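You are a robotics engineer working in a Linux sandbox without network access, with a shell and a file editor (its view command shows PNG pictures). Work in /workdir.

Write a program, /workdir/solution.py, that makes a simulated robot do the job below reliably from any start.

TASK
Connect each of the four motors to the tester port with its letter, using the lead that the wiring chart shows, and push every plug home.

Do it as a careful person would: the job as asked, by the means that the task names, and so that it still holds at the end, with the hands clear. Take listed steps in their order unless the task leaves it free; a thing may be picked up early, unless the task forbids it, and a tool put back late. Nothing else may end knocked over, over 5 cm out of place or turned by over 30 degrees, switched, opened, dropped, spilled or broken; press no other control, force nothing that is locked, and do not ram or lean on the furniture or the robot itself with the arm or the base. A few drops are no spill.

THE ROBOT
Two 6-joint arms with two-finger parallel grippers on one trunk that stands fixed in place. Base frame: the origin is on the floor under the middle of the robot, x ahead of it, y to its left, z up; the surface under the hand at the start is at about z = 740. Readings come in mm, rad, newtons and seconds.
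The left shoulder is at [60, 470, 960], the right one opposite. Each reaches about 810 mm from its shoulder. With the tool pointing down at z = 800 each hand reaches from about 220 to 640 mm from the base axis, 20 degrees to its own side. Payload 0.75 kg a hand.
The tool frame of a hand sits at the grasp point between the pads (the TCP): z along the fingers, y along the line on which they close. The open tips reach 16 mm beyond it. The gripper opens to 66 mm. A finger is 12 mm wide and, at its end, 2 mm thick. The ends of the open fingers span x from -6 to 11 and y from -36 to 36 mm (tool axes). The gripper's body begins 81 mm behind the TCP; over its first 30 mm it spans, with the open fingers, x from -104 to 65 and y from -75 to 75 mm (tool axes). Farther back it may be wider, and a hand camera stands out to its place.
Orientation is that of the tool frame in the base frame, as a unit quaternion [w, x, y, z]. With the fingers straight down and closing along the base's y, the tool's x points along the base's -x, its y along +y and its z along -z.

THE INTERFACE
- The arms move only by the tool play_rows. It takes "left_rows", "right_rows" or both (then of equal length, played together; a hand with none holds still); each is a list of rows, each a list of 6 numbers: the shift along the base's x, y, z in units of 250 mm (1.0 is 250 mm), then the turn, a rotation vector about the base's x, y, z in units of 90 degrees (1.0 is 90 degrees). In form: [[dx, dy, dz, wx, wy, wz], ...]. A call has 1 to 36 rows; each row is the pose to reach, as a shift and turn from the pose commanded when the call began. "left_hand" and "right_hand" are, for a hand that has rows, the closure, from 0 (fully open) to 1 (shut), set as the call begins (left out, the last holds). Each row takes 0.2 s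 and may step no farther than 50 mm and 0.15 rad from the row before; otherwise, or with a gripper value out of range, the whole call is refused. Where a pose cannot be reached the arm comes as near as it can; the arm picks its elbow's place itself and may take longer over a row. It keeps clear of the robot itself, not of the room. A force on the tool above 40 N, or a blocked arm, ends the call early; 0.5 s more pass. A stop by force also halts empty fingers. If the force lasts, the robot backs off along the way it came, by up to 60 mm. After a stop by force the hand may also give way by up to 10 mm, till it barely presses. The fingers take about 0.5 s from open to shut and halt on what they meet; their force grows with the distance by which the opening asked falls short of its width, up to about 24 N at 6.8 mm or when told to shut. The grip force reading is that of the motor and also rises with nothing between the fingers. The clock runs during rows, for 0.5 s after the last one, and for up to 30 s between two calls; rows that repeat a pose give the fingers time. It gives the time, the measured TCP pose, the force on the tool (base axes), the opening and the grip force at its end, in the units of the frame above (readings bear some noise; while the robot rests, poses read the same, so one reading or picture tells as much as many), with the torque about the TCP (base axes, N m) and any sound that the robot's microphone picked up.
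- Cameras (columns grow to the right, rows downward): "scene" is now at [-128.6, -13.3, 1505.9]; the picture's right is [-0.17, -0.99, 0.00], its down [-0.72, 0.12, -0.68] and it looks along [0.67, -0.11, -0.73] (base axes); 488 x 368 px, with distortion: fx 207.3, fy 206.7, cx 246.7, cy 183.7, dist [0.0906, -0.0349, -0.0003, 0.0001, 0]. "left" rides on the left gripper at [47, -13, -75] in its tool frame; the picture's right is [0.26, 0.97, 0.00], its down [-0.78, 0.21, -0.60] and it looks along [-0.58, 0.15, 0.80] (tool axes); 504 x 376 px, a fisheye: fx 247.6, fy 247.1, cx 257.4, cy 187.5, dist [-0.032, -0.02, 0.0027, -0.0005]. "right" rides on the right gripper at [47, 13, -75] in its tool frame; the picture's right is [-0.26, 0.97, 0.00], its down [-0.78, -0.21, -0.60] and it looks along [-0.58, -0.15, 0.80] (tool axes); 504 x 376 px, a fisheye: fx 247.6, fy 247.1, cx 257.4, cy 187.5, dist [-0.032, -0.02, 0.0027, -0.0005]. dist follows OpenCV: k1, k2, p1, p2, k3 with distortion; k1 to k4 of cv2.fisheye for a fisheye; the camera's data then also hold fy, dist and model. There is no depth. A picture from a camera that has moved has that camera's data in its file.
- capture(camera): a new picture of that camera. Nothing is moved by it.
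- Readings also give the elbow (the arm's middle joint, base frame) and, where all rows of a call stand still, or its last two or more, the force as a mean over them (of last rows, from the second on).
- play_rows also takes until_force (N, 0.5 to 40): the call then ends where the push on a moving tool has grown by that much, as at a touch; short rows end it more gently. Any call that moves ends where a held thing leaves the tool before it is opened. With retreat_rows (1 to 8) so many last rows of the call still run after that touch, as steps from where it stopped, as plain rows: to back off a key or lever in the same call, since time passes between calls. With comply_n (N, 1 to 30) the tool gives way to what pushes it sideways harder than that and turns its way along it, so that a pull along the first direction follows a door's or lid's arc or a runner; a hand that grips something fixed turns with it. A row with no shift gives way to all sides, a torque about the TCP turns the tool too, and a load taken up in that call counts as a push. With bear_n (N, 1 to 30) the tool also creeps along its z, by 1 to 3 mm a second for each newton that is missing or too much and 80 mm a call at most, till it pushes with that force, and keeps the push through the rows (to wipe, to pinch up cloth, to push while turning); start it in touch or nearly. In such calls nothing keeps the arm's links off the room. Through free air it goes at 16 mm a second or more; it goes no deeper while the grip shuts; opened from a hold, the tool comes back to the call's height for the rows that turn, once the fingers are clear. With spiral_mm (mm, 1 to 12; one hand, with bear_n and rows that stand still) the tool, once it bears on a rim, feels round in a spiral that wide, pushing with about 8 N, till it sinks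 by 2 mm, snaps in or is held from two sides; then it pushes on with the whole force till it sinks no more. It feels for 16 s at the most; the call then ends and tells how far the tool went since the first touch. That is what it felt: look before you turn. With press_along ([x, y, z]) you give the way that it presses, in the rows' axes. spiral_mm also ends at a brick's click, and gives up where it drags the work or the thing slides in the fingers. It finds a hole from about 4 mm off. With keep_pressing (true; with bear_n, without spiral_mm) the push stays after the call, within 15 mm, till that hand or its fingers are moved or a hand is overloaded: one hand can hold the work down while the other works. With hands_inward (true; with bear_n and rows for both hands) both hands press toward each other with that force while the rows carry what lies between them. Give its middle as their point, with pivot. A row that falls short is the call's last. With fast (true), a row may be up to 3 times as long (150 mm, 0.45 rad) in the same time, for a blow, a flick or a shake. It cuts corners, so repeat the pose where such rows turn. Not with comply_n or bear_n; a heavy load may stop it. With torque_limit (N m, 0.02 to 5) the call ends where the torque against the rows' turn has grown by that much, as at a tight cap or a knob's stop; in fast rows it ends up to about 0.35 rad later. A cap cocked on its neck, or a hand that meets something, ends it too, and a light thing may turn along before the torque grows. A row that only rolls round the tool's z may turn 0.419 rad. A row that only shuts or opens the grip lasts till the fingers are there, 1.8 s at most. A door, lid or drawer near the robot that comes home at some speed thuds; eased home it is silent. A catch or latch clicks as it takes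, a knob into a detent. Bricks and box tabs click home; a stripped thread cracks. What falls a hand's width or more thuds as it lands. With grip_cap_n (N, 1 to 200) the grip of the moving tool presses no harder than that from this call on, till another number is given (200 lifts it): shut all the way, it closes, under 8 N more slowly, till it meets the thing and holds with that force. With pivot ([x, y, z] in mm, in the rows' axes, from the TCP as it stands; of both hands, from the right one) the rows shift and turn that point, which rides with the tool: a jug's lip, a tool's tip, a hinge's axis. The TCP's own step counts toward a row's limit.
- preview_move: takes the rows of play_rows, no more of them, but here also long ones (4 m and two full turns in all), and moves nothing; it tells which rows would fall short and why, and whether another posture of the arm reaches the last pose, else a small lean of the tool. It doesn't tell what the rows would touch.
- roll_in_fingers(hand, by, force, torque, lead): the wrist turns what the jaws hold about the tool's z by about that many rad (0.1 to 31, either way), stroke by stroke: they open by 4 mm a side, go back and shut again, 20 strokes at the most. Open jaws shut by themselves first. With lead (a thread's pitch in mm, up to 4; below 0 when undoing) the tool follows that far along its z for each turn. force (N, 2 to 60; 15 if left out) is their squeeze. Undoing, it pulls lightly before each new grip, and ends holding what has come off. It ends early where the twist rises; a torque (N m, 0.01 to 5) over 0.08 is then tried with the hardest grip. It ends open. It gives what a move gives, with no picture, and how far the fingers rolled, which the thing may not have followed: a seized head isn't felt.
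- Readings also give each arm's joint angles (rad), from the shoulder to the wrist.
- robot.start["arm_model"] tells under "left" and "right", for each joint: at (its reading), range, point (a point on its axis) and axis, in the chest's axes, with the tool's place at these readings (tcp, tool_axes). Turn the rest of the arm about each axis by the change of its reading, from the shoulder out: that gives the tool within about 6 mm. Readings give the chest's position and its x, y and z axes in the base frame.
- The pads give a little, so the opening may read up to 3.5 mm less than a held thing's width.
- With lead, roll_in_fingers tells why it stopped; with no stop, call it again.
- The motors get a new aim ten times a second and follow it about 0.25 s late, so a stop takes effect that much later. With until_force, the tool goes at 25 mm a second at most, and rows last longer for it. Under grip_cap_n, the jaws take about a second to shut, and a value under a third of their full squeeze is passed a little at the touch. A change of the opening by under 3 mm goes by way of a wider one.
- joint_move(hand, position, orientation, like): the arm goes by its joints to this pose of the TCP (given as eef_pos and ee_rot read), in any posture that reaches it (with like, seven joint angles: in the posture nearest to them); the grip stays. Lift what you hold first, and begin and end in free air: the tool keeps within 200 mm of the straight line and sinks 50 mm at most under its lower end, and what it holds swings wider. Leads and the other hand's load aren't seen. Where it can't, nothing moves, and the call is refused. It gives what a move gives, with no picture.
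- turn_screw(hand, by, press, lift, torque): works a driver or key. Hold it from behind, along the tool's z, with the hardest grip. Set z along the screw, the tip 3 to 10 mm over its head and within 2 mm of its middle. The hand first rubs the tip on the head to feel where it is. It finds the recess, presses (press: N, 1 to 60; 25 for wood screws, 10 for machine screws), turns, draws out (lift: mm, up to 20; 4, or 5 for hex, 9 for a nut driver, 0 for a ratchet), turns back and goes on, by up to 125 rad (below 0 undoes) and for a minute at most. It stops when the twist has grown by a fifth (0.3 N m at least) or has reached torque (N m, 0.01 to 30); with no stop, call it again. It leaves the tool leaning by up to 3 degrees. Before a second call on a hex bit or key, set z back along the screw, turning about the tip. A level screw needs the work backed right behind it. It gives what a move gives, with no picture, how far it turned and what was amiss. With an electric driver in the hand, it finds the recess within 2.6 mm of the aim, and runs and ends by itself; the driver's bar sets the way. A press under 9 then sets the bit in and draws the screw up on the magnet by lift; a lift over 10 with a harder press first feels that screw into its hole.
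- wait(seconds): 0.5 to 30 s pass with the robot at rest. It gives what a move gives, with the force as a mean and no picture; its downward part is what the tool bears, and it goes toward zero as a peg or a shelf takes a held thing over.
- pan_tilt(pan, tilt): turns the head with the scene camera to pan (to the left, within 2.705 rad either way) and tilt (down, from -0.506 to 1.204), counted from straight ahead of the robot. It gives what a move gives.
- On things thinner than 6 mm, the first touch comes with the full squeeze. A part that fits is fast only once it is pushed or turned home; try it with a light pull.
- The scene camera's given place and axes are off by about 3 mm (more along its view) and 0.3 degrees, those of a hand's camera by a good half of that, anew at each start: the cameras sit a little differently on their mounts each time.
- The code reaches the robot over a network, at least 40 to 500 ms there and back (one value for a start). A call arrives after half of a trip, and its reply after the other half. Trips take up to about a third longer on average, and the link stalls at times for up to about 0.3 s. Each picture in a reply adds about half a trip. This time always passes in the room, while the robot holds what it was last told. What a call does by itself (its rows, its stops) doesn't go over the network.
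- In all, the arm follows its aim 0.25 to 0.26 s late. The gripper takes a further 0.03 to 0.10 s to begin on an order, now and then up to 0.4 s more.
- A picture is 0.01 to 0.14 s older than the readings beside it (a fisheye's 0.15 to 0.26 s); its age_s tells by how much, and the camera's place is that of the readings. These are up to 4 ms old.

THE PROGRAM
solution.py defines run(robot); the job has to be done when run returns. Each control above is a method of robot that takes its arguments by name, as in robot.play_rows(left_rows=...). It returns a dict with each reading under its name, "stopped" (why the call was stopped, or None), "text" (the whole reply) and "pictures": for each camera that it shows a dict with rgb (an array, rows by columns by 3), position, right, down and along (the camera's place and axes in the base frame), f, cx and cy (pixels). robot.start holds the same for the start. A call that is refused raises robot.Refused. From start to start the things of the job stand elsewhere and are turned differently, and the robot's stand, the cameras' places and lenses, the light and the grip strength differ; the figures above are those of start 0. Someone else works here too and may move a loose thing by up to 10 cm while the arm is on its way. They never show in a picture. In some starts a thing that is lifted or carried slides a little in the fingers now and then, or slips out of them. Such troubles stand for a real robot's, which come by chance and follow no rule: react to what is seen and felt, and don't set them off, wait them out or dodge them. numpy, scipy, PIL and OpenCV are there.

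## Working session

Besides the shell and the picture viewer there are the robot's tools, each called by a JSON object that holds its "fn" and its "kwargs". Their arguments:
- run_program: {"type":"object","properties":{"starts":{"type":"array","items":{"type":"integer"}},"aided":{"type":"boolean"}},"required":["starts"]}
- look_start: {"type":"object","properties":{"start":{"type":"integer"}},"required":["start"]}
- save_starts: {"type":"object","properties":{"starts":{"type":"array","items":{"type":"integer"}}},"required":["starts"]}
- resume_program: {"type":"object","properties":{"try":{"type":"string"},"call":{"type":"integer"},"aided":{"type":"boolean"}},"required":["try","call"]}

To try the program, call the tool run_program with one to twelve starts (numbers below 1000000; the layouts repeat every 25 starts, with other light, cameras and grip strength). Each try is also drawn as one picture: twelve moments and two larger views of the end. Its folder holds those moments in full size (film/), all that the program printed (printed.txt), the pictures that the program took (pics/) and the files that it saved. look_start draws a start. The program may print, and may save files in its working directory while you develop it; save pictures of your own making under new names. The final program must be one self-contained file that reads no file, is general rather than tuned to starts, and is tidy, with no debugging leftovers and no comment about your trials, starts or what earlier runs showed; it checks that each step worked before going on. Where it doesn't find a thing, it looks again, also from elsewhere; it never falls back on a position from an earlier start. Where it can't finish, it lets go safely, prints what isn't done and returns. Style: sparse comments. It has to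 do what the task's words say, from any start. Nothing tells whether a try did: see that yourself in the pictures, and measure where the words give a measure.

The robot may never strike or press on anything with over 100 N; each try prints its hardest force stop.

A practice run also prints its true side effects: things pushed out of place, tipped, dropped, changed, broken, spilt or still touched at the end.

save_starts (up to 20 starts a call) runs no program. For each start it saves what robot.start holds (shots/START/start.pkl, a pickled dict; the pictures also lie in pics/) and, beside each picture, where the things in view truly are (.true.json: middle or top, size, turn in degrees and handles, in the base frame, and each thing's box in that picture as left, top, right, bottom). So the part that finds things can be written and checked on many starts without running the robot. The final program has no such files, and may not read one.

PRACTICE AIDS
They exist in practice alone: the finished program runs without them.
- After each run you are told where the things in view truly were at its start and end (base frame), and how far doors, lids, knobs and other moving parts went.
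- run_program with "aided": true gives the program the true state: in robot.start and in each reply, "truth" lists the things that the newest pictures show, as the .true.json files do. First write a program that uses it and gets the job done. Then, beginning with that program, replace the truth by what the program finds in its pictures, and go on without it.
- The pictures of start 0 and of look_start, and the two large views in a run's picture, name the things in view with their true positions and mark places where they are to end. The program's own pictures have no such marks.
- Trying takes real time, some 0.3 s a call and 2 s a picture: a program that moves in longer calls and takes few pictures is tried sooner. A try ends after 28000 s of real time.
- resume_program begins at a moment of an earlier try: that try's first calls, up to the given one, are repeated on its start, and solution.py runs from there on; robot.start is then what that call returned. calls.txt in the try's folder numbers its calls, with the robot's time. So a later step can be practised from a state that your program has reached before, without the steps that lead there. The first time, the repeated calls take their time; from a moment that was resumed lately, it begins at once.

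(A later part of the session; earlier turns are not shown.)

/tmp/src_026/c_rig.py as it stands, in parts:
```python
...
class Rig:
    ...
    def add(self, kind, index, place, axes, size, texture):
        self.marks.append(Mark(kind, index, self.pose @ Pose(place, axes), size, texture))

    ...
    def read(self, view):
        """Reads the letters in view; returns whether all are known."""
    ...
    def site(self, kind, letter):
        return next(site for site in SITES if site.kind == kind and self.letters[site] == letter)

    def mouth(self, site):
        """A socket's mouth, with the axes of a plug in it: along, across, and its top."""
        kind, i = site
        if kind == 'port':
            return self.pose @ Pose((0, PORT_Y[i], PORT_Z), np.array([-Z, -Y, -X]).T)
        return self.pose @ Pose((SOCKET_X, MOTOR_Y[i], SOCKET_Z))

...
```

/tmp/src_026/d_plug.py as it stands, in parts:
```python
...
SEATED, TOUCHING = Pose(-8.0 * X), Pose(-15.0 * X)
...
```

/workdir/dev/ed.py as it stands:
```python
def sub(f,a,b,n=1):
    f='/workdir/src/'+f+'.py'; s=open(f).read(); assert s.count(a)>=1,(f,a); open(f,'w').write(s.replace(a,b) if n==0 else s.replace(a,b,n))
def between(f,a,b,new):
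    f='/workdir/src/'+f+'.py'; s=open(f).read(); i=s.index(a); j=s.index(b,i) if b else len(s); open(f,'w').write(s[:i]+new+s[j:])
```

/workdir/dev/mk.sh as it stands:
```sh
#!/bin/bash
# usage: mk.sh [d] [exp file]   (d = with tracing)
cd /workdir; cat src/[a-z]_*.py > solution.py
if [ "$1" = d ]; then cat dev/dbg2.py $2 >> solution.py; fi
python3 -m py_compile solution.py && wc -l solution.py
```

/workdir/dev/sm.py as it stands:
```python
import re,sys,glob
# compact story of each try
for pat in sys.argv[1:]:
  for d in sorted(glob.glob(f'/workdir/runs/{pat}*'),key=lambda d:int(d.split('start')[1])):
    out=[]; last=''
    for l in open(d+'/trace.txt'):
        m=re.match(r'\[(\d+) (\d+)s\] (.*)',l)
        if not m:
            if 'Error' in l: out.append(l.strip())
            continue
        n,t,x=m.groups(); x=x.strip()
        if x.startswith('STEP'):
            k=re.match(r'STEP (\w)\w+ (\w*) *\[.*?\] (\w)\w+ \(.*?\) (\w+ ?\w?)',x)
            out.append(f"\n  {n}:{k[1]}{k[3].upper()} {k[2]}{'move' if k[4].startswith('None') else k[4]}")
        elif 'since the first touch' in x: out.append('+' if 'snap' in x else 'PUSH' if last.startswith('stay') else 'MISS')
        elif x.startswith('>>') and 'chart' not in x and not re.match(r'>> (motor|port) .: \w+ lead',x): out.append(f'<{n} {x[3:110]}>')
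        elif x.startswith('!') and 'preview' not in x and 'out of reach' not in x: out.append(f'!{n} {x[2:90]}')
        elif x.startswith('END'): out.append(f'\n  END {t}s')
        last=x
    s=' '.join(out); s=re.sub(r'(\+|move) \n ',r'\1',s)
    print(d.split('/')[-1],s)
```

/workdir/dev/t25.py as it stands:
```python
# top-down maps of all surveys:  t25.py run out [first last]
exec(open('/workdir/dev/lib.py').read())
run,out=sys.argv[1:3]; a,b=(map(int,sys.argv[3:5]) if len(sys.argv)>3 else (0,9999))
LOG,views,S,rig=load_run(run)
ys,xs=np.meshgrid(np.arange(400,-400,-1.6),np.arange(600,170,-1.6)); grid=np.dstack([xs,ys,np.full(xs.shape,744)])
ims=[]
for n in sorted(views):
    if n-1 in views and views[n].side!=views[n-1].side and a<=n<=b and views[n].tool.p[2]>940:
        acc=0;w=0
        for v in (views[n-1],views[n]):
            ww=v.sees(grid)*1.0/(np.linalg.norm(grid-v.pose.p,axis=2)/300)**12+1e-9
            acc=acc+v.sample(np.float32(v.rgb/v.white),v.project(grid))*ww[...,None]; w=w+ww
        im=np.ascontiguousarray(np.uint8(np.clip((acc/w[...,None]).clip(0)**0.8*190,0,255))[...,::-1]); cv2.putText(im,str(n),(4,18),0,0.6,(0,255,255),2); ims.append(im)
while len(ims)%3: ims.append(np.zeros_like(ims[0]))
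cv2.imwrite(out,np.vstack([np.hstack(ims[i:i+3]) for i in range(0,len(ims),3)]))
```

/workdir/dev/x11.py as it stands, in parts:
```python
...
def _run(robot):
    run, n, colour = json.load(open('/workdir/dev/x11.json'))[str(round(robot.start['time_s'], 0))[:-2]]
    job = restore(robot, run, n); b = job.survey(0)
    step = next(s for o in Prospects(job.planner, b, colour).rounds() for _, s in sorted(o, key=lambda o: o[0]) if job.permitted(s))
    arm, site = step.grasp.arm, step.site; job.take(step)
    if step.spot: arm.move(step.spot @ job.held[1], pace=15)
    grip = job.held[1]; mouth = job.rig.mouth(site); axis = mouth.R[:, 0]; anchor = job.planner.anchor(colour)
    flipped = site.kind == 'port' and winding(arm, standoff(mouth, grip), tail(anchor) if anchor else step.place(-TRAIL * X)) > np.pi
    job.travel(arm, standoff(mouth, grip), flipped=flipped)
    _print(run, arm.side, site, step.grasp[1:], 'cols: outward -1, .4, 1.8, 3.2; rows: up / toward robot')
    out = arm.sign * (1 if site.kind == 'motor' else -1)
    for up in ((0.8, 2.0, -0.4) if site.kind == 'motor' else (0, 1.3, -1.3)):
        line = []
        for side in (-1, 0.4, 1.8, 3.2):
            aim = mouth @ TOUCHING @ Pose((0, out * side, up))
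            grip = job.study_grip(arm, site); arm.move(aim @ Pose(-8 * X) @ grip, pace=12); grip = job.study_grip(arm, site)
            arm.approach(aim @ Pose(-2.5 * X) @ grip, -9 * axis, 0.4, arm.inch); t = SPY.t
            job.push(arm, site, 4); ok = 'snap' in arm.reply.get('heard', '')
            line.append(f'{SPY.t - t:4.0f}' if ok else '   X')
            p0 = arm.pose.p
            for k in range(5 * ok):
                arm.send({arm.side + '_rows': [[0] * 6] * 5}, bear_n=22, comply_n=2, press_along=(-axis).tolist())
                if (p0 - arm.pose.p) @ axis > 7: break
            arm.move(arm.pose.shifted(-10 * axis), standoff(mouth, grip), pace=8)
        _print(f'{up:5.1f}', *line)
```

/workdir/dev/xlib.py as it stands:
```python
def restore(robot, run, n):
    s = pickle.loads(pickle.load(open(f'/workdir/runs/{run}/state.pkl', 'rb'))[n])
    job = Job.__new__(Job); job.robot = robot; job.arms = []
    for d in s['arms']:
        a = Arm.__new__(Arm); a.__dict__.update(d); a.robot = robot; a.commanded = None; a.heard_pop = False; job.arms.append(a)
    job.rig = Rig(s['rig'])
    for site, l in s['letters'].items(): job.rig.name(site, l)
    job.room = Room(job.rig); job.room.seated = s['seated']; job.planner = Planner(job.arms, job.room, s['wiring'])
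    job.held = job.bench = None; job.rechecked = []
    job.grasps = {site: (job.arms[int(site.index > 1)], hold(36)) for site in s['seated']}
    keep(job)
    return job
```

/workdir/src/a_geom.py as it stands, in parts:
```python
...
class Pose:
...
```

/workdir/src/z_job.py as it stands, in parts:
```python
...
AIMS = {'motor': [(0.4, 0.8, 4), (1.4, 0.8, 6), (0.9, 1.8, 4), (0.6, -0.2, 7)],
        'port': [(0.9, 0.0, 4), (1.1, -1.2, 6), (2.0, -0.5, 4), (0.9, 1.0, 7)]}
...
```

{"fn": "resume_program", "kwargs": {"try": "047_start15", "call": 41}}

```text
start 15: the program ran to its end; ended at 392 s after 185 calls; force stops 0; side effects: wr green plug motor is still touched; picture: runs/052_start15/film.png
truly, at the start (base frame, mm): blue motor lead middle [285.0, -131.0, 743.0]; blue motor plug middle [265.0, 60.0, 746.0], turned 6.0 degrees; blue motor plug middle [306.0, -322.0, 746.0], turned -174.0 degrees; red motor lead middle [461.0, -63.0, 743.0]; red motor plug middle [460.0, 128.0, 746.0], turned -3.0 degrees; red motor plug middle [459.0, -253.0, 746.0], turned 176.0 degrees; yellow motor lead middle [450.0, -67.0, 744.0]; yellow motor plug middle [500.0, 118.0, 746.0], turned -10.0 degrees; yellow motor plug middle [407.0, -253.0, 746.0], turned 173.0 degrees; green motor lead middle [414.0, 40.0, 743.0]; green motor plug middle [407.0, 232.0, 746.0], turned 2.0 degrees; green motor plug middle [417.0, -152.0, 749.0], turned 180.0 degrees
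truly, at the end (base frame, mm): blue motor lead middle [285.0, -131.0, 743.0]; blue motor plug middle [265.0, 60.0, 746.0], turned 6.0 degrees; blue motor plug middle [306.0, -322.0, 746.0], turned -174.0 degrees; red motor lead middle [461.0, -63.0, 743.0]; red motor plug middle [460.0, 128.0, 746.0], turned -3.0 degrees; red motor plug middle [459.0, -253.0, 746.0], turned 176.0 degrees; yellow motor lead middle [450.0, -67.0, 744.0]; yellow motor plug middle [500.0, 118.0, 746.0], turned -10.0 degrees; yellow motor plug middle [407.0, -253.0, 746.0], turned 173.0 degrees; green motor lead middle [369.0, 100.0, 759.0]; green motor plug middle [465.0, 201.0, 803.0], turned -91.0 degrees; green motor plug middle [417.0, -61.0, 746.0], turned -143.0 degrees; towel tray middle [440.0, 455.0, 752.0], turned -90.0 degrees; control board middle [455.0, -435.0, 750.0], turned -93.0 degrees; fan bridge middle [305.0, -470.0, 750.0], turned -87.0 degrees; wiring chart middle [710.0, -69.0, 873.0], turned -100.0 degrees
047_start15 left Site(kind='motor', index=0) (35, 0, 0) cols: outward -1, .4, 1.8, 3.2; rows: up / toward robot
  0.8    X    7    4    6
  2.0    X    6    6    6
 -0.4    X    5    4    4
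```

```bash
cd /workdir; sed -i 's/for side in (-1, 0.4, 1.8, 3.2):/for side in (0.4, 1.8, 3.2, 4.6):/; s/outward -1, .4, 1.8, 3.2/outward .4, 1.8, 3.2, 4.6/; s/(0.8, 2.0, -0.4) if/(0.5, 2.0, -1.0) if/; s/else (0, 1.3, -1.3)/else (-0.8, 0.8, -2.4)/' dev/x11.py; dev/mk.sh d dev/x11.py
```

```text
1868 solution.py
```

{"fn": "resume_program", "kwargs": {"try": "047_start13", "call": 109}}

```text
start 13: the program ran to its end; ended at 352 s after 101 calls; force stops 0; side effects: wr green plug port is still touched; wr green lead is still touched; picture: runs/053_start13/film.png
truly, at the start (base frame, mm): blue motor lead middle [292.0, -198.0, 744.0]; blue motor plug middle [306.0, -7.0, 746.0], turned -3.0 degrees; blue motor plug middle [270.0, -388.0, 746.0], turned 173.0 degrees; red motor lead middle [285.0, -157.0, 743.0]; red motor plug middle [259.0, 29.0, 746.0], turned -6.0 degrees; red motor plug middle [336.0, -340.0, 746.0], turned -170.0 degrees; yellow motor lead middle [399.0, -169.0, 744.0]; yellow motor plug middle [422.0, 21.0, 746.0], turned -11.0 degrees; yellow motor plug middle [384.0, -361.0, 746.0], turned 175.0 degrees; green motor lead middle [394.0, -81.0, 743.0]; green motor plug middle [357.0, 103.0, 746.0], turned -3.0 degrees; green motor plug middle [470.0, -256.0, 746.0], turned -157.0 degrees; control board middle [455.0, -535.0, 750.0], turned -93.0 degrees; fan bridge middle [305.0, -570.0, 750.0], turned -87.0 degrees; wiring chart middle [707.0, -98.0, 873.0], turned -87.0 degrees; towel tray middle [440.0, 355.0, 752.0], turned -90.0 degrees
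truly, at the end (base frame, mm): blue motor lead middle [292.0, -198.0, 744.0]; blue motor plug middle [306.0, -7.0, 746.0], turned -3.0 degrees; blue motor plug middle [270.0, -388.0, 746.0], turned 173.0 degrees; red motor lead middle [285.0, -157.0, 743.0]; red motor plug middle [259.0, 29.0, 746.0], turned -6.0 degrees; red motor plug middle [336.0, -340.0, 746.0], turned -170.0 degrees; yellow motor lead middle [466.0, -199.0, 781.0]; yellow motor plug middle [540.0, -167.0, 784.0], turned 90.0 degrees; yellow motor plug middle [505.0, -238.0, 779.0], turned -90.0 degrees; green motor lead middle [471.0, 7.0, 819.0]; green motor plug middle [505.0, 100.0, 779.0], turned -90.0 degrees; green motor plug middle [530.0, -88.0, 834.0], turned 90.0 degrees; wiring chart middle [707.0, -98.0, 873.0], turned -87.0 degrees; towel tray middle [440.0, 355.0, 752.0], turned -90.0 degrees
047_start13 right Site(kind='port', index=1) (36, 0, 0) cols: outward .4, 1.8, 3.2, 4.6; rows: up / toward robot
 -0.8    9    8    5    4
CRASH
```

{"fn": "resume_program", "kwargs": {"try": "047_start11", "call": 250}}

```text
start 11: the program ran to its end; ended at 783 s after 172 calls; force stops 0; side effects: wr blue plug port is still touched; picture: runs/054_start11/film.png
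truly, at the start (base frame, mm): blue motor lead middle [311.0, 38.0, 743.0]; blue motor plug middle [282.0, 227.0, 746.0], turned 1.0 degrees; blue motor plug middle [352.0, -149.0, 746.0], turned -170.0 degrees; red motor lead middle [269.0, 18.0, 744.0]; red motor plug middle [338.0, 191.0, 746.0], turned -34.0 degrees; red motor plug middle [283.0, -164.0, 746.0], turned -157.0 degrees; yellow motor lead middle [454.0, 52.0, 743.0]; yellow motor plug middle [473.0, 242.0, 746.0], turned -2.0 degrees; yellow motor plug middle [436.0, -139.0, 746.0], turned 175.0 degrees; green motor lead middle [442.0, 114.0, 744.0]; green motor plug middle [401.0, 301.0, 746.0], turned 6.0 degrees; green motor plug middle [487.0, -72.0, 746.0], turned -171.0 degrees; towel tray middle [440.0, 555.0, 752.0], turned -90.0 degrees; control board middle [455.0, -335.0, 750.0], turned -93.0 degrees; fan bridge middle [305.0, -370.0, 750.0], turned -87.0 degrees; wiring chart middle [703.0, 81.0, 873.0], turned -95.0 degrees
truly, at the end (base frame, mm): blue motor lead middle [336.0, -31.0, 762.0]; blue motor plug middle [280.0, 141.0, 746.0], turned 10.0 degrees; blue motor plug middle [467.0, -124.0, 804.0], turned -88.0 degrees; red motor lead middle [457.0, 184.0, 782.0]; red motor plug middle [505.0, 218.0, 779.0], turned -90.0 degrees; red motor plug middle [539.0, 147.0, 784.0], turned 92.0 degrees; yellow motor lead middle [457.0, -6.0, 796.0]; yellow motor plug middle [539.0, 33.0, 785.0], turned 90.0 degrees; yellow motor plug middle [505.0, -38.0, 779.0], turned -89.0 degrees; green motor lead middle [481.0, 209.0, 778.0]; green motor plug middle [505.0, 300.0, 779.0], turned -90.0 degrees; green motor plug middle [539.0, 110.0, 785.0], turned 89.0 degrees; control board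 middle [455.0, -335.0, 750.0], turned -93.0 degrees; fan bridge middle [305.0, -370.0, 750.0], turned -87.0 degrees; wiring chart middle [703.0, 81.0, 873.0], turned -95.0 degrees; towel tray middle [440.0, 555.0, 752.0], turned -90.0 degrees
047_start11 right Site(kind='motor', index=3) (35, 0, 0) cols: outward .4, 1.8, 3.2, 4.6; rows: up / toward robot
  0.5    X    5    6   10
  2.0    X    4    4    5
 -1.0    X    6    X    X
```

{"fn": "resume_program", "kwargs": {"try": "047_start15", "call": 69}}

```text
start 15: the program ran to its end; ended at 383 s after 125 calls; force stops 0; side effects: wr green plug port is still touched; wr green lead is still touched; picture: runs/055_start15/film.png
truly, at the start (base frame, mm): blue motor lead middle [285.0, -131.0, 743.0]; blue motor plug middle [265.0, 60.0, 746.0], turned 6.0 degrees; blue motor plug middle [306.0, -322.0, 746.0], turned -174.0 degrees; red motor lead middle [461.0, -63.0, 743.0]; red motor plug middle [460.0, 128.0, 746.0], turned -3.0 degrees; red motor plug middle [459.0, -253.0, 746.0], turned 176.0 degrees; yellow motor lead middle [450.0, -67.0, 744.0]; yellow motor plug middle [500.0, 118.0, 746.0], turned -10.0 degrees; yellow motor plug middle [407.0, -253.0, 746.0], turned 173.0 degrees; green motor lead middle [414.0, 40.0, 743.0]; green motor plug middle [407.0, 232.0, 746.0], turned 2.0 degrees; green motor plug middle [417.0, -152.0, 749.0], turned 180.0 degrees
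truly, at the end (base frame, mm): blue motor lead middle [285.0, -131.0, 743.0]; blue motor plug middle [265.0, 60.0, 746.0], turned 6.0 degrees; blue motor plug middle [306.0, -322.0, 746.0], turned -174.0 degrees; red motor lead middle [461.0, -63.0, 743.0]; red motor plug middle [460.0, 128.0, 746.0], turned -3.0 degrees; red motor plug middle [459.0, -253.0, 746.0], turned 176.0 degrees; yellow motor lead middle [450.0, -67.0, 744.0]; yellow motor plug middle [500.0, 118.0, 746.0], turned -10.0 degrees; yellow motor plug middle [407.0, -253.0, 746.0], turned 173.0 degrees; green motor lead middle [460.0, 107.0, 815.0]; green motor plug middle [504.0, 200.0, 779.0], turned -90.0 degrees; green motor plug middle [524.0, 9.0, 839.0], turned 88.0 degrees; wiring chart middle [710.0, -69.0, 873.0], turned -100.0 degrees; control board middle [455.0, -435.0, 750.0], turned -93.0 degrees; fan bridge middle [305.0, -470.0, 750.0], turned -87.0 degrees
047_start15 left Site(kind='port', index=1) (36, 0, 0) cols: outward .4, 1.8, 3.2, 4.6; rows: up / toward robot
 -0.8    9   14    X    X
  0.8    6    5    9    X
CRASH
```

```bash
cd /workdir; cat > /tmp/e.py <<'EOF'
exec(open('/workdir/dev/ed.py').read())
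between('z_job','# A hand that pushes gives way','PROUD =','''# A hand that pushes gives way toward the robot's middle, so it aims off the mouth: outward and to the plug's top.
AIM = {'motor': (2.2, 0.8), 'port': (1.7, 0.0)}
# Each try at a socket: its further offset from that aim, and the width of its spiral.
TRIES = [((0, 0), 4), ((-1.1, 0.8), 6), ((1.0, -0.8), 4), ((-1.1, -0.8), 7)]
''')
between('z_job','        for sideways, upward, spiral in AIMS','            grip = self.study_grip','''        for offset, spiral in TRIES:
            outward, upward = np.add(AIM[site.kind], offset)
            aim = mouth @ TOUCHING @ Pose((0, outward * arm.sign * mouth.R[1, 1], upward))
''')
EOF
python3 /tmp/e.py; dev/mk.sh d
```

```text
1843 solution.py
```

{"fn": "run_program", "kwargs": {"starts": [2,3,4,5,8,9,10,14]}}

```text
start 2: the program ran to its end; ended at 505 s after 271 calls; force stops 0; side effects: none; picture: runs/056_start2/film.png
truly, at the start (base frame, mm): blue motor lead middle [262.0, 82.0, 743.0]; blue motor plug middle [242.0, 273.0, 746.0], turned 6.0 degrees; blue motor plug middle [282.0, -109.0, 746.0], turned -174.0 degrees; red motor lead middle [319.0, 52.0, 743.0]; red motor plug middle [280.0, 240.0, 746.0], turned 12.0 degrees; red motor plug middle [358.0, -136.0, 746.0], turned -168.0 degrees; yellow motor lead middle [411.0, -79.0, 743.0]; yellow motor plug middle [383.0, 111.0, 746.0], turned 8.0 degrees; yellow motor plug middle [439.0, -269.0, 746.0], turned -172.0 degrees; green motor lead middle [450.0, -19.0, 743.0]; green motor plug middle [452.0, 172.0, 746.0], turned 0.0 degrees; green motor plug middle [449.0, -212.0, 746.0], turned 180.0 degrees
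truly, at the end (base frame, mm): blue motor lead middle [478.0, -73.0, 798.0]; blue motor plug middle [540.0, 21.0, 784.0], turned 90.0 degrees; blue motor plug middle [505.0, -170.0, 779.0], turned -90.0 degrees; red motor lead middle [458.0, 134.0, 781.0]; red motor plug middle [505.0, 168.0, 779.0], turned -90.0 degrees; red motor plug middle [540.0, 97.0, 784.0], turned 88.0 degrees; yellow motor lead middle [462.0, -51.0, 781.0]; yellow motor plug middle [540.0, -17.0, 784.0], turned 90.0 degrees; yellow motor plug middle [505.0, -88.0, 779.0], turned -90.0 degrees; green motor lead middle [484.0, 157.0, 778.0]; green motor plug middle [505.0, 250.0, 779.0], turned -90.0 degrees; green motor plug middle [540.0, 59.0, 784.0], turned 89.0 degrees; control board middle [455.0, -385.0, 750.0], turned -93.0 degrees; fan bridge middle [305.0, -420.0, 750.0], turned -87.0 degrees; towel tray middle [440.0, 505.0, 752.0], turned -90.0 degrees; wiring chart middle [747.0, -28.0, 873.0], turned -87.0 degrees

start 3: the program ran to its end; ended at 590 s after 308 calls; force stops 0; side effects: none; picture: runs/056_start3/film.png
truly, at the start (base frame, mm): blue motor lead middle [279.0, -135.0, 743.0]; blue motor plug middle [297.0, 56.0, 746.0], turned -2.0 degrees; blue motor plug middle [246.0, -324.0, 746.0], turned 169.0 degrees; red motor lead middle [462.0, -47.0, 743.0]; red motor plug middle [448.0, 145.0, 746.0], turned 4.0 degrees; red motor plug middle [464.0, -238.0, 746.0], turned 178.0 degrees; yellow motor lead middle [347.0, -7.0, 743.0]; yellow motor plug middle [303.0, 180.0, 746.0], turned 13.0 degrees; yellow motor plug middle [390.0, -194.0, 746.0], turned -167.0 degrees; green motor lead middle [460.0, 28.0, 744.0]; green motor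 plug middle [488.0, 217.0, 746.0], turned -4.0 degrees; green motor plug middle [429.0, -161.0, 746.0], turned 174.0 degrees; control board middle [455.0, -435.0, 750.0], turned -93.0 degrees; fan bridge middle [305.0, -470.0, 750.0], turned -87.0 degrees
truly, at the end (base frame, mm): blue motor lead middle [473.0, -122.0, 796.0]; blue motor plug middle [540.0, -28.0, 784.0], turned 89.0 degrees; blue motor plug middle [505.0, -220.0, 779.0], turned -90.0 degrees; red motor lead middle [461.0, 80.0, 779.0]; red motor plug middle [505.0, 118.0, 779.0], turned -90.0 degrees; red motor plug middle [540.0, 47.0, 784.0], turned 89.0 degrees; yellow motor lead middle [467.0, -99.0, 781.0]; yellow motor plug middle [540.0, -67.0, 784.0], turned 90.0 degrees; yellow motor plug middle [505.0, -138.0, 779.0], turned -90.0 degrees; green motor lead middle [479.0, 108.0, 790.0]; green motor plug middle [505.0, 200.0, 779.0], turned -90.0 degrees; green motor plug middle [540.0, 9.0, 784.0], turned 90.0 degrees; control board middle [455.0, -435.0, 750.0], turned -93.0 degrees; towel tray middle [440.0, 455.0, 752.0], turned -90.0 degrees; fan bridge middle [305.0, -470.0, 750.0], turned -87.0 degrees; wiring chart middle [744.0, -74.0, 873.0], turned -80.0 degrees

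start 4: the program ran to its end; ended at 515 s after 307 calls; force stops 0; side effects: none; picture: runs/056_start4/film.png
truly, at the start (base frame, mm): blue motor lead middle [302.0, -139.0, 743.0]; blue motor plug middle [364.0, 43.0, 746.0], turned -19.0 degrees; blue motor plug middle [239.0, -320.0, 746.0], turned 161.0 degrees; red motor lead middle [349.0, 32.0, 743.0]; red motor plug middle [349.0, 224.0, 746.0], turned 0.0 degrees; red motor plug middle [349.0, -160.0, 746.0], turned 180.0 degrees; yellow motor lead middle [383.0, -108.0, 744.0]; yellow motor plug middle [418.0, 80.0, 746.0], turned -14.0 degrees; yellow motor plug middle [360.0, -299.0, 746.0], turned 174.0 degrees; green motor lead middle [397.0, -38.0, 743.0]; green motor plug middle [368.0, 151.0, 746.0], turned 4.0 degrees; green motor plug middle [425.0, -228.0, 746.0], turned -174.0 degrees; towel tray middle [440.0, 455.0, 752.0], turned -90.0 degrees; fan bridge middle [305.0, -470.0, 750.0], turned -87.0 degrees; control board middle [455.0, -435.0, 750.0], turned -93.0 degrees
truly, at the end (base frame, mm): blue motor lead middle [476.0, -123.0, 796.0]; blue motor plug middle [540.0, -28.0, 784.0], turned 88.0 degrees; blue motor plug middle [505.0, -220.0, 779.0], turned -90.0 degrees; red motor lead middle [457.0, 82.0, 780.0]; red motor plug middle [505.0, 118.0, 779.0], turned -90.0 degrees; red motor plug middle [540.0, 47.0, 784.0], turned 89.0 degrees; yellow motor lead middle [465.0, -101.0, 781.0]; yellow motor plug middle [540.0, -67.0, 784.0], turned 92.0 degrees; yellow motor plug middle [505.0, -138.0, 779.0], turned -90.0 degrees; green motor lead middle [484.0, 107.0, 779.0]; green motor plug middle [505.0, 200.0, 779.0], turned -90.0 degrees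; green motor plug middle [540.0, 9.0, 784.0], turned 90.0 degrees; control board middle [455.0, -435.0, 750.0], turned -93.0 degrees; fan bridge middle [305.0, -470.0, 750.0], turned -87.0 degrees; towel tray middle [440.0, 455.0, 752.0], turned -90.0 degrees; wiring chart middle [741.0, -86.0, 873.0], turned -80.0 degrees

start 5: the program ran to its end; ended at 540 s after 253 calls; force stops 0; side effects: none; picture: runs/056_start5/film.png
truly, at the start (base frame, mm): blue motor lead middle [261.0, -2.0, 743.0]; blue motor plug middle [259.0, 190.0, 746.0], turned 0.0 degrees; blue motor plug middle [262.0, -194.0, 746.0], turned -180.0 degrees; red motor lead middle [339.0, 15.0, 743.0]; red motor plug middle [326.0, 207.0, 746.0], turned 5.0 degrees; red motor plug middle [348.0, -176.0, 746.0], turned -178.0 degrees; yellow motor lead middle [371.0, -73.0, 743.0]; yellow motor plug middle [388.0, 118.0, 746.0], turned -5.0 degrees; yellow motor plug middle [354.0, -264.0, 746.0], turned 174.0 degrees; green motor lead middle [449.0, -84.0, 743.0]; green motor plug middle [479.0, 105.0, 746.0], turned -9.0 degrees; green motor plug middle [418.0, -274.0, 746.0], turned 171.0 degrees; wiring chart middle [713.0, -140.0, 873.0], turned -96.0 degrees
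truly, at the end (base frame, mm): blue motor lead middle [475.0, -122.0, 796.0]; blue motor plug middle [540.0, -28.0, 784.0], turned 87.0 degrees; blue motor plug middle [505.0, -220.0, 779.0], turned -90.0 degrees; red motor lead middle [457.0, 84.0, 781.0]; red motor plug middle [505.0, 118.0, 779.0], turned -90.0 degrees; red motor plug middle [540.0, 47.0, 784.0], turned 89.0 degrees; yellow motor lead middle [464.0, -101.0, 782.0]; yellow motor plug middle [540.0, -67.0, 784.0], turned 91.0 degrees; yellow motor plug middle [505.0, -138.0, 779.0], turned -90.0 degrees; green motor lead middle [485.0, 107.0, 778.0]; green motor plug middle [505.0, 200.0, 779.0], turned -90.0 degrees; green motor plug middle [540.0, 9.0, 784.0], turned 90.0 degrees; control board middle [455.0, -435.0, 750.0], turned -93.0 degrees; towel tray middle [440.0, 455.0, 752.0], turned -90.0 degrees; fan bridge middle [305.0, -470.0, 750.0], turned -87.0 degrees; wiring chart middle [713.0, -140.0, 873.0], turned -96.0 degrees

start 8: the program ran to its end; ended at 824 s after 426 calls; force stops 0; side effects: none; picture: runs/056_start8/film.png
truly, at the start (base frame, mm): blue motor lead middle [281.0, -62.0, 743.0]; blue motor plug middle [244.0, 126.0, 746.0], turned 11.0 degrees; blue motor plug middle [318.0, -250.0, 746.0], turned -169.0 degrees; red motor lead middle [325.0, 81.0, 743.0]; red motor plug middle [296.0, 271.0, 746.0], turned 9.0 degrees; red motor plug middle [354.0, -108.0, 746.0], turned -171.0 degrees; yellow motor lead middle [456.0, -18.0, 743.0]; yellow motor plug middle [409.0, 168.0, 746.0], turned 15.0 degrees; yellow motor plug middle [506.0, -203.0, 746.0], turned -162.0 degrees; green motor lead middle [470.0, 58.0, 743.0]; green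 motor plug middle [452.0, 249.0, 746.0], turned 6.0 degrees; green motor plug middle [492.0, -133.0, 746.0], turned -171.0 degrees; fan bridge middle [305.0, -420.0, 750.0], turned -87.0 degrees; control board middle [455.0, -385.0, 750.0], turned -93.0 degrees; towel tray middle [440.0, 505.0, 752.0], turned -90.0 degrees; wiring chart middle [701.0, -59.0, 873.0], turned -87.0 degrees
truly, at the end (base frame, mm): blue motor lead middle [479.0, -74.0, 797.0]; blue motor plug middle [541.0, 20.0, 784.0], turned 90.0 degrees; blue motor plug middle [505.0, -170.0, 779.0], turned -90.0 degrees; red motor lead middle [457.0, 134.0, 781.0]; red motor plug middle [505.0, 168.0, 779.0], turned -90.0 degrees; red motor plug middle [539.0, 97.0, 784.0], turned 89.0 degrees; yellow motor lead middle [468.0, -51.0, 785.0]; yellow motor plug middle [540.0, -17.0, 784.0], turned 90.0 degrees; yellow motor plug middle [505.0, -88.0, 779.0], turned -90.0 degrees; green motor lead middle [477.0, 139.0, 781.0]; green motor plug middle [505.0, 250.0, 779.0], turned -90.0 degrees; green motor plug middle [540.0, 59.0, 784.0], turned 90.0 degrees; control board middle [455.0, -385.0, 750.0], turned -93.0 degrees; fan bridge middle [305.0, -420.0, 750.0], turned -87.0 degrees; towel tray middle [440.0, 505.0, 752.0], turned -90.0 degrees; wiring chart middle [701.0, -59.0, 873.0], turned -87.0 degrees

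start 9: the program ran to its end; ended at 769 s after 426 calls; force stops 0; side effects: none; picture: runs/056_start9/film.png
truly, at the start (base frame, mm): blue motor lead middle [295.0, -180.0, 743.0]; blue motor plug middle [275.0, 11.0, 746.0], turned 6.0 degrees; blue motor plug middle [314.0, -371.0, 746.0], turned -174.0 degrees; red motor lead middle [389.0, 26.0, 744.0]; red motor plug middle [321.0, 205.0, 746.0], turned 14.0 degrees; red motor plug middle [484.0, -139.0, 750.0], turned -145.0 degrees; yellow motor lead middle [481.0, -169.0, 743.0]; yellow motor plug middle [487.0, 23.0, 746.0], turned -2.0 degrees; yellow motor plug middle [474.0, -361.0, 746.0], turned 179.0 degrees; green motor lead middle [462.0, -94.0, 743.0]; green motor plug middle [435.0, 96.0, 746.0], turned 7.0 degrees; green motor plug middle [513.0, -277.0, 746.0], turned -156.0 degrees; towel tray middle [440.0, 355.0, 752.0], turned -90.0 degrees; control board middle [455.0, -535.0, 750.0], turned -93.0 degrees; fan bridge middle [305.0, -570.0, 750.0], turned -87.0 degrees
truly, at the end (base frame, mm): blue motor lead middle [475.0, -224.0, 798.0]; blue motor plug middle [540.0, -128.0, 784.0], turned 89.0 degrees; blue motor plug middle [505.0, -320.0, 779.0], turned -88.0 degrees; red motor lead middle [455.0, -17.0, 782.0]; red motor plug middle [505.0, 18.0, 779.0], turned -90.0 degrees; red motor plug middle [540.0, -53.0, 784.0], turned 89.0 degrees; yellow motor lead middle [463.0, -196.0, 780.0]; yellow motor plug middle [540.0, -167.0, 784.0], turned 90.0 degrees; yellow motor plug middle [505.0, -238.0, 779.0], turned -89.0 degrees; green motor lead middle [467.0, 6.0, 793.0]; green motor plug middle [505.0, 100.0, 778.0], turned -90.0 degrees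; green motor plug middle [540.0, -91.0, 784.0], turned 89.0 degrees; towel tray middle [440.0, 355.0, 752.0], turned -90.0 degrees; control board middle [455.0, -535.0, 750.0], turned -93.0 degrees; fan bridge middle [305.0, -570.0, 750.0], turned -87.0 degrees; wiring chart middle [733.0, -133.0, 873.0], turned -84.0 degrees

start 10: the program ran to its end; ended at 606 s after 327 calls; force stops 0; side effects: none; picture: runs/056_start10/film.png
truly, at the start (base frame, mm): blue motor lead middle [293.0, -9.0, 743.0]; blue motor plug middle [297.0, 183.0, 746.0], turned -1.0 degrees; blue motor plug middle [287.0, -201.0, 746.0], turned 179.0 degrees; red motor lead middle [348.0, -107.0, 743.0]; red motor plug middle [340.0, 85.0, 746.0], turned 2.0 degrees; red motor plug middle [356.0, -299.0, 746.0], turned -178.0 degrees; yellow motor lead middle [450.0, -101.0, 743.0]; yellow motor plug middle [393.0, 82.0, 746.0], turned 17.0 degrees; yellow motor plug middle [509.0, -284.0, 746.0], turned -162.0 degrees; green motor lead middle [495.0, 48.0, 743.0]; green motor plug middle [508.0, 239.0, 746.0], turned -4.0 degrees; green motor plug middle [490.0, -144.0, 746.0], turned -179.0 degrees; towel tray middle [440.0, 455.0, 752.0], turned -90.0 degrees; control board middle [455.0, -435.0, 750.0], turned -93.0 degrees; fan bridge middle [305.0, -470.0, 750.0], turned -87.0 degrees
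truly, at the end (base frame, mm): blue motor lead middle [475.0, -122.0, 795.0]; blue motor plug middle [540.0, -28.0, 784.0], turned 89.0 degrees; blue motor plug middle [505.0, -220.0, 779.0], turned -90.0 degrees; red motor lead middle [458.0, 82.0, 779.0]; red motor plug middle [505.0, 118.0, 779.0], turned -90.0 degrees; red motor plug middle [540.0, 47.0, 784.0], turned 88.0 degrees; yellow motor lead middle [466.0, -98.0, 780.0]; yellow motor plug middle [540.0, -67.0, 784.0], turned 89.0 degrees; yellow motor plug middle [505.0, -138.0, 779.0], turned -90.0 degrees; green motor lead middle [484.0, 107.0, 781.0]; green motor plug middle [505.0, 200.0, 779.0], turned -90.0 degrees; green motor plug middle [540.0, 9.0, 784.0], turned 88.0 degrees; control board middle [455.0, -435.0, 750.0], turned -93.0 degrees; towel tray middle [440.0, 455.0, 752.0], turned -90.0 degrees; fan bridge middle [305.0, -470.0, 750.0], turned -87.0 degrees; wiring chart middle [766.0, -60.0, 873.0], turned -89.0 degrees

start 14: the program ran to its end; ended at 537 s after 319 calls; force stops 0; side effects: none; picture: runs/056_start14/film.png
truly, at the start (base frame, mm): blue motor lead middle [331.0, -83.0, 743.0]; blue motor plug middle [319.0, 109.0, 746.0], turned 4.0 degrees; blue motor plug middle [343.0, -274.0, 746.0], turned -176.0 degrees; red motor lead middle [461.0, -89.0, 743.0]; red motor plug middle [464.0, 103.0, 746.0], turned -2.0 degrees; red motor plug middle [461.0, -280.0, 746.0], turned -180.0 degrees; yellow motor lead middle [395.0, -160.0, 743.0]; yellow motor plug middle [376.0, 31.0, 746.0], turned 6.0 degrees; yellow motor plug middle [414.0, -351.0, 746.0], turned -174.0 degrees; green motor lead middle [483.0, -2.0, 744.0]; green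 motor plug middle [507.0, 188.0, 746.0], turned -6.0 degrees; green motor plug middle [439.0, -188.0, 746.0], turned 161.0 degrees; control board middle [455.0, -485.0, 750.0], turned -93.0 degrees; fan bridge middle [305.0, -520.0, 750.0], turned -87.0 degrees; wiring chart middle [703.0, -30.0, 873.0], turned -94.0 degrees; towel tray middle [440.0, 405.0, 752.0], turned -90.0 degrees
truly, at the end (base frame, mm): blue motor lead middle [473.0, -172.0, 796.0]; blue motor plug middle [540.0, -79.0, 784.0], turned 89.0 degrees; blue motor plug middle [505.0, -270.0, 779.0], turned -90.0 degrees; red motor lead middle [468.0, 32.0, 778.0]; red motor plug middle [505.0, 68.0, 778.0], turned -90.0 degrees; red motor plug middle [540.0, -3.0, 784.0], turned 88.0 degrees; yellow motor lead middle [459.0, -153.0, 781.0]; yellow motor plug middle [539.0, -117.0, 785.0], turned 90.0 degrees; yellow motor plug middle [505.0, -188.0, 779.0], turned -90.0 degrees; green motor lead middle [482.0, 57.0, 788.0]; green motor plug middle [505.0, 150.0, 779.0], turned -90.0 degrees; green motor plug middle [540.0, -41.0, 784.0], turned 90.0 degrees; control board middle [455.0, -485.0, 750.0], turned -93.0 degrees; towel tray middle [440.0, 405.0, 752.0], turned -90.0 degrees; fan bridge middle [305.0, -520.0, 750.0], turned -87.0 degrees; wiring chart middle [703.0, -30.0, 873.0], turned -94.0 degrees
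```

```bash
cd /workdir; python3 dev/sm.py 056; python3 dev/t63.py 056 | cut -c1-170
```

```text
056_start2 
  26:gL motor Y + 60:gL port Y + 92:yR motor E + 118:yR port E MISS + 160:rL motor X + 185:rL port X + 216:bR motor Z + 241:bL port Z + END 505s
056_start3 
  42:gL move 58:gL motor Y + 86:gL port Y + 115:rL motor X + 138:rR move 154:rL port X + 193:yR motor E + 223:yR port E + 250:bR motor Z + 273:bR port Z + END 590s
056_start4 
  42:yR motor E + 69:yR port E + 119:gL motor Y + 151:gL port Y + 187:bR motor Z + 218:bR port Z + 254:rL motor X + 280:rL port X + END 514s
056_start5 
  28:gL motor Y + 55:gL port Y + 82:yR motor E + 114:yR port E + 140:rL motor X + 166:rL port X + 195:bR motor Z + 221:bR port Z + END 540s
056_start8 
  34:gL motor Y + 58:gL move !69 play_rows ['heard: pop'] <84 green lead: no longer home in motor Y> 
  87:gL motor Y + 112:gL port Y <121 green lead: the fingers closed to 19.5 mm> 
  127:gL port Y <132 green lead: the fingers closed to 0.0 mm> 
  138:gL port Y <143 green lead: the fingers closed to 13.9 mm> 
  149:gL move <156 green lead: the fingers closed to 10.9 mm> 
  162:gL port Y <167 green lead: the fingers closed to 10.9 mm> 
  173:gL CABLEmove 189:gL port Y <207 green lead: the plug does not sit in the fingers as it should> 
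  218:yL move 232:yR motor E + 265:yR port E + 294:gL port Y + 318:rL motor X + 345:rL port X + 369:bR motor Z + 396:bL port Z + END 824s
056_start9 
  54:rL motor X MISS MISS MISS + PUSH 
  142:rR port X + 189:gL motor Y + 219:gR port Y + 250:yR move 266:yR motor E + 302:yR CABLEmove <307 yellow lead: the fingers closed to 0.0 mm> 
  313:yR CABLEmove !319 play_rows ['stopped in row 2 (right hand): the held thing left the tool; the commanded p <319 yellow lead: stopped in row 2 (right hand): the held thing left the tool; the commanded pose is now the mea> 
  326:yR CABLEmove 340:yR port E + 368:bR motor Z + 393:bR port Z + END 769s
056_start10 
  30:gR move 44:gL motor Y + 78:gL port Y + 102:yL move 118:yR motor E + 151:yR port E + PUSH 
  200:rL motor X + 230:rL port X + 261:bR motor Z + 293:bR port Z + END 606s
056_start14 
  34:gR move 52:gR move 69:gL motor Y + 100:gR port Y + 135:rL motor X + 172:rR port X + 206:yR motor E + 234:yR port E + 260:bR motor Z + 285:bR port Z + END 538s
('motor E', 'R') 8 / 8 pre [ 3.   2.3 -0.3] sd [0.9 0.4 0.6] went [ 6.5 -0.1  0.5] secs [5, 5, 5, 6, 6, 6, 7, 8]
('motor X', 'L') 8 / 11 pre [ 3.1 -2.9 -0.1] sd [1.  0.6 0.4] went [ 6.3 -0.1  0.2] secs [5, 5, 6, 6, 6, 6, 6, 17]
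      056_9 75 35, 0, 0 1 6 ap [-1.5 -0.1  0.4] pre [ 0.2 -3.9 -2.6] went [ 5.9 -1.8 -7.1]
      056_9 97 35, 0, 0 2 9 ap [-1.1 -0.5  0.5] pre [ 0.  -2.3 -2.5] went [ 6.1 -2.  -6.2]
      056_9 111 35, 0, 0 3 7 ap [-0.2 -0.1  0. ] pre [ 0.1 -4.9 -2.8] went [ 6.1 -0.9 -6.6]
('motor Y', 'L') 9 / 9 pre [ 4.1 -2.6 -0.8] sd [1.3 0.5 0.4] went [ 6.3 -0.2  0.3] secs [4, 4, 4, 5, 6, 6, 6, 6, 7]
('motor Z', 'R') 8 / 8 pre [ 3.9  2.1 -0.8] sd [1.4 0.4 0.6] went [6.2 0.1 0.2] secs [4, 4, 4, 4, 5, 6, 6, 6]
('port E', 'R') 8 / 9 pre [ 0.6  2.1 -3.5] sd [1.  0.6 1.6] went [ 0.1 -0.2 -6.8] secs [4, 4, 4, 5, 6, 6, 7, 8]
      056_2 140 41, 0, 0 1 1 ap [ 0.3 -0.   0.4] pre [ 2.3  1.8 -1.6] went [ 0.8 -0.6 -0.5]
('port X', 'L') 6 / 6 pre [-0.2 -2.1 -4.3] sd [1.  0.5 1.2] went [-0.2  0.9 -7.2] secs [6, 7, 7, 7, 7, 8]
('port X', 'R') 2 / 2 pre [-0.4  2.8 -2.6] sd [0.  0.2 0.1] went [-0.2  0.  -6.2] secs [5, 6]
('port Y', 'L') 6 / 6 pre [ 0.3 -2.2 -4.1] sd [0.6 0.5 0.9] went [-0.4  0.6 -7.2] secs [4, 5, 5, 7, 7, 9]
('port Y', 'R') 2 / 2 pre [ 0.6  2.6 -5.9] sd [0.2 0.1 1. ] went [-0.1  0.1 -6.2] secs [4, 6]
('port Z', 'L') 2 / 2 pre [ 0.1 -2.2 -3.8] sd [0.3 0.3 0.7] went [-0.1 -0.3 -6.8] secs [4, 5]
('port Z', 'R') 6 / 6 pre [ 0.   2.7 -2.9] sd [0.3 0.3 0.6] went [-0.2 -0.1 -6. ] secs [4, 5, 5, 5, 6, 6]
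```

```bash
cd /workdir; grep -E "STEP|bench green|heard|>>" runs/056_start8/trace.txt | sed -n '2,24p' | cut -c1-150; grep "rig \[" runs/056_start8/trace.txt; python3 dev/t25.py 056_start8 /tmp/m.png 0 295
```

```text
[33 69s]   bench green [(0.94, [447, 248, 746, 94]), (0.91, [490, -136, 746, -79])] []
[34 69s] STEP green  [447, 248, 746, 94] left (14, 0, -9) motor Y [404, 392, 791, 99]
[49 101s]   ! play_rows ['the left tool went since the first touch: [6.3, -0.6, 0.7]', 'heard: snap', 'stopped in row 3 (left hand): it sank and bears
[57 111s]   bench green [(0.91, [481, -8, 746, -56])] []
[58 111s] STEP green  [481, -8, 746, -56] left (-30, 180, -24) None [291, 67, 746, -109]
[69 143s]   ! play_rows ['heard: pop']
[84 194s] >> green lead: no longer home in motor Y
[86 194s]   bench green [(0.94, [394, 214, 746, 30]), (0.88, [323, 0, 746, 49])] []
[87 194s] STEP green  [394, 214, 746, 30] left (35, 0, 0) motor Y [447, 376, 791, 72]
[102 228s]   ! play_rows ['the left tool went since the first touch: [5.4, -0.2, 0.1]', 'heard: snap', 'stopped in row 3 (left hand): it sank and bear
[111 240s]   bench green [(0.92, [324, 33, 746, -7])] []
[112 240s] STEP green  [324, 33, 746, -7] left (36, 8, 0) port Y None
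[121 260s] >> green lead: the fingers closed to 19.5 mm
[126 268s]   bench green [(0.92, [321, 29, 746, -11])] []
[127 268s] STEP green  [321, 29, 746, -11] left (36, -8, -9) port Y None
[132 283s] >> green lead: the fingers closed to 0.0 mm
[137 292s]   bench green [(0.93, [331, 43, 746, -8])] []
[138 292s] STEP green  [331, 43, 746, -8] left (36, 0, 0) port Y None
[143 307s] >> green lead: the fingers closed to 13.9 mm
[148 315s]   bench green [(0.93, [331, 41, 746, -8])] []
[149 315s] STEP green  [331, 41, 746, -8] left (0, 0, 0) None [321, 7, 746, -115]
[156 330s] >> green lead: the fingers closed to 10.9 mm
[161 338s]   bench green [(0.93, [328, 44, 746, -4])] []
[6 12s] rig [536, 39, 740, 0]
```

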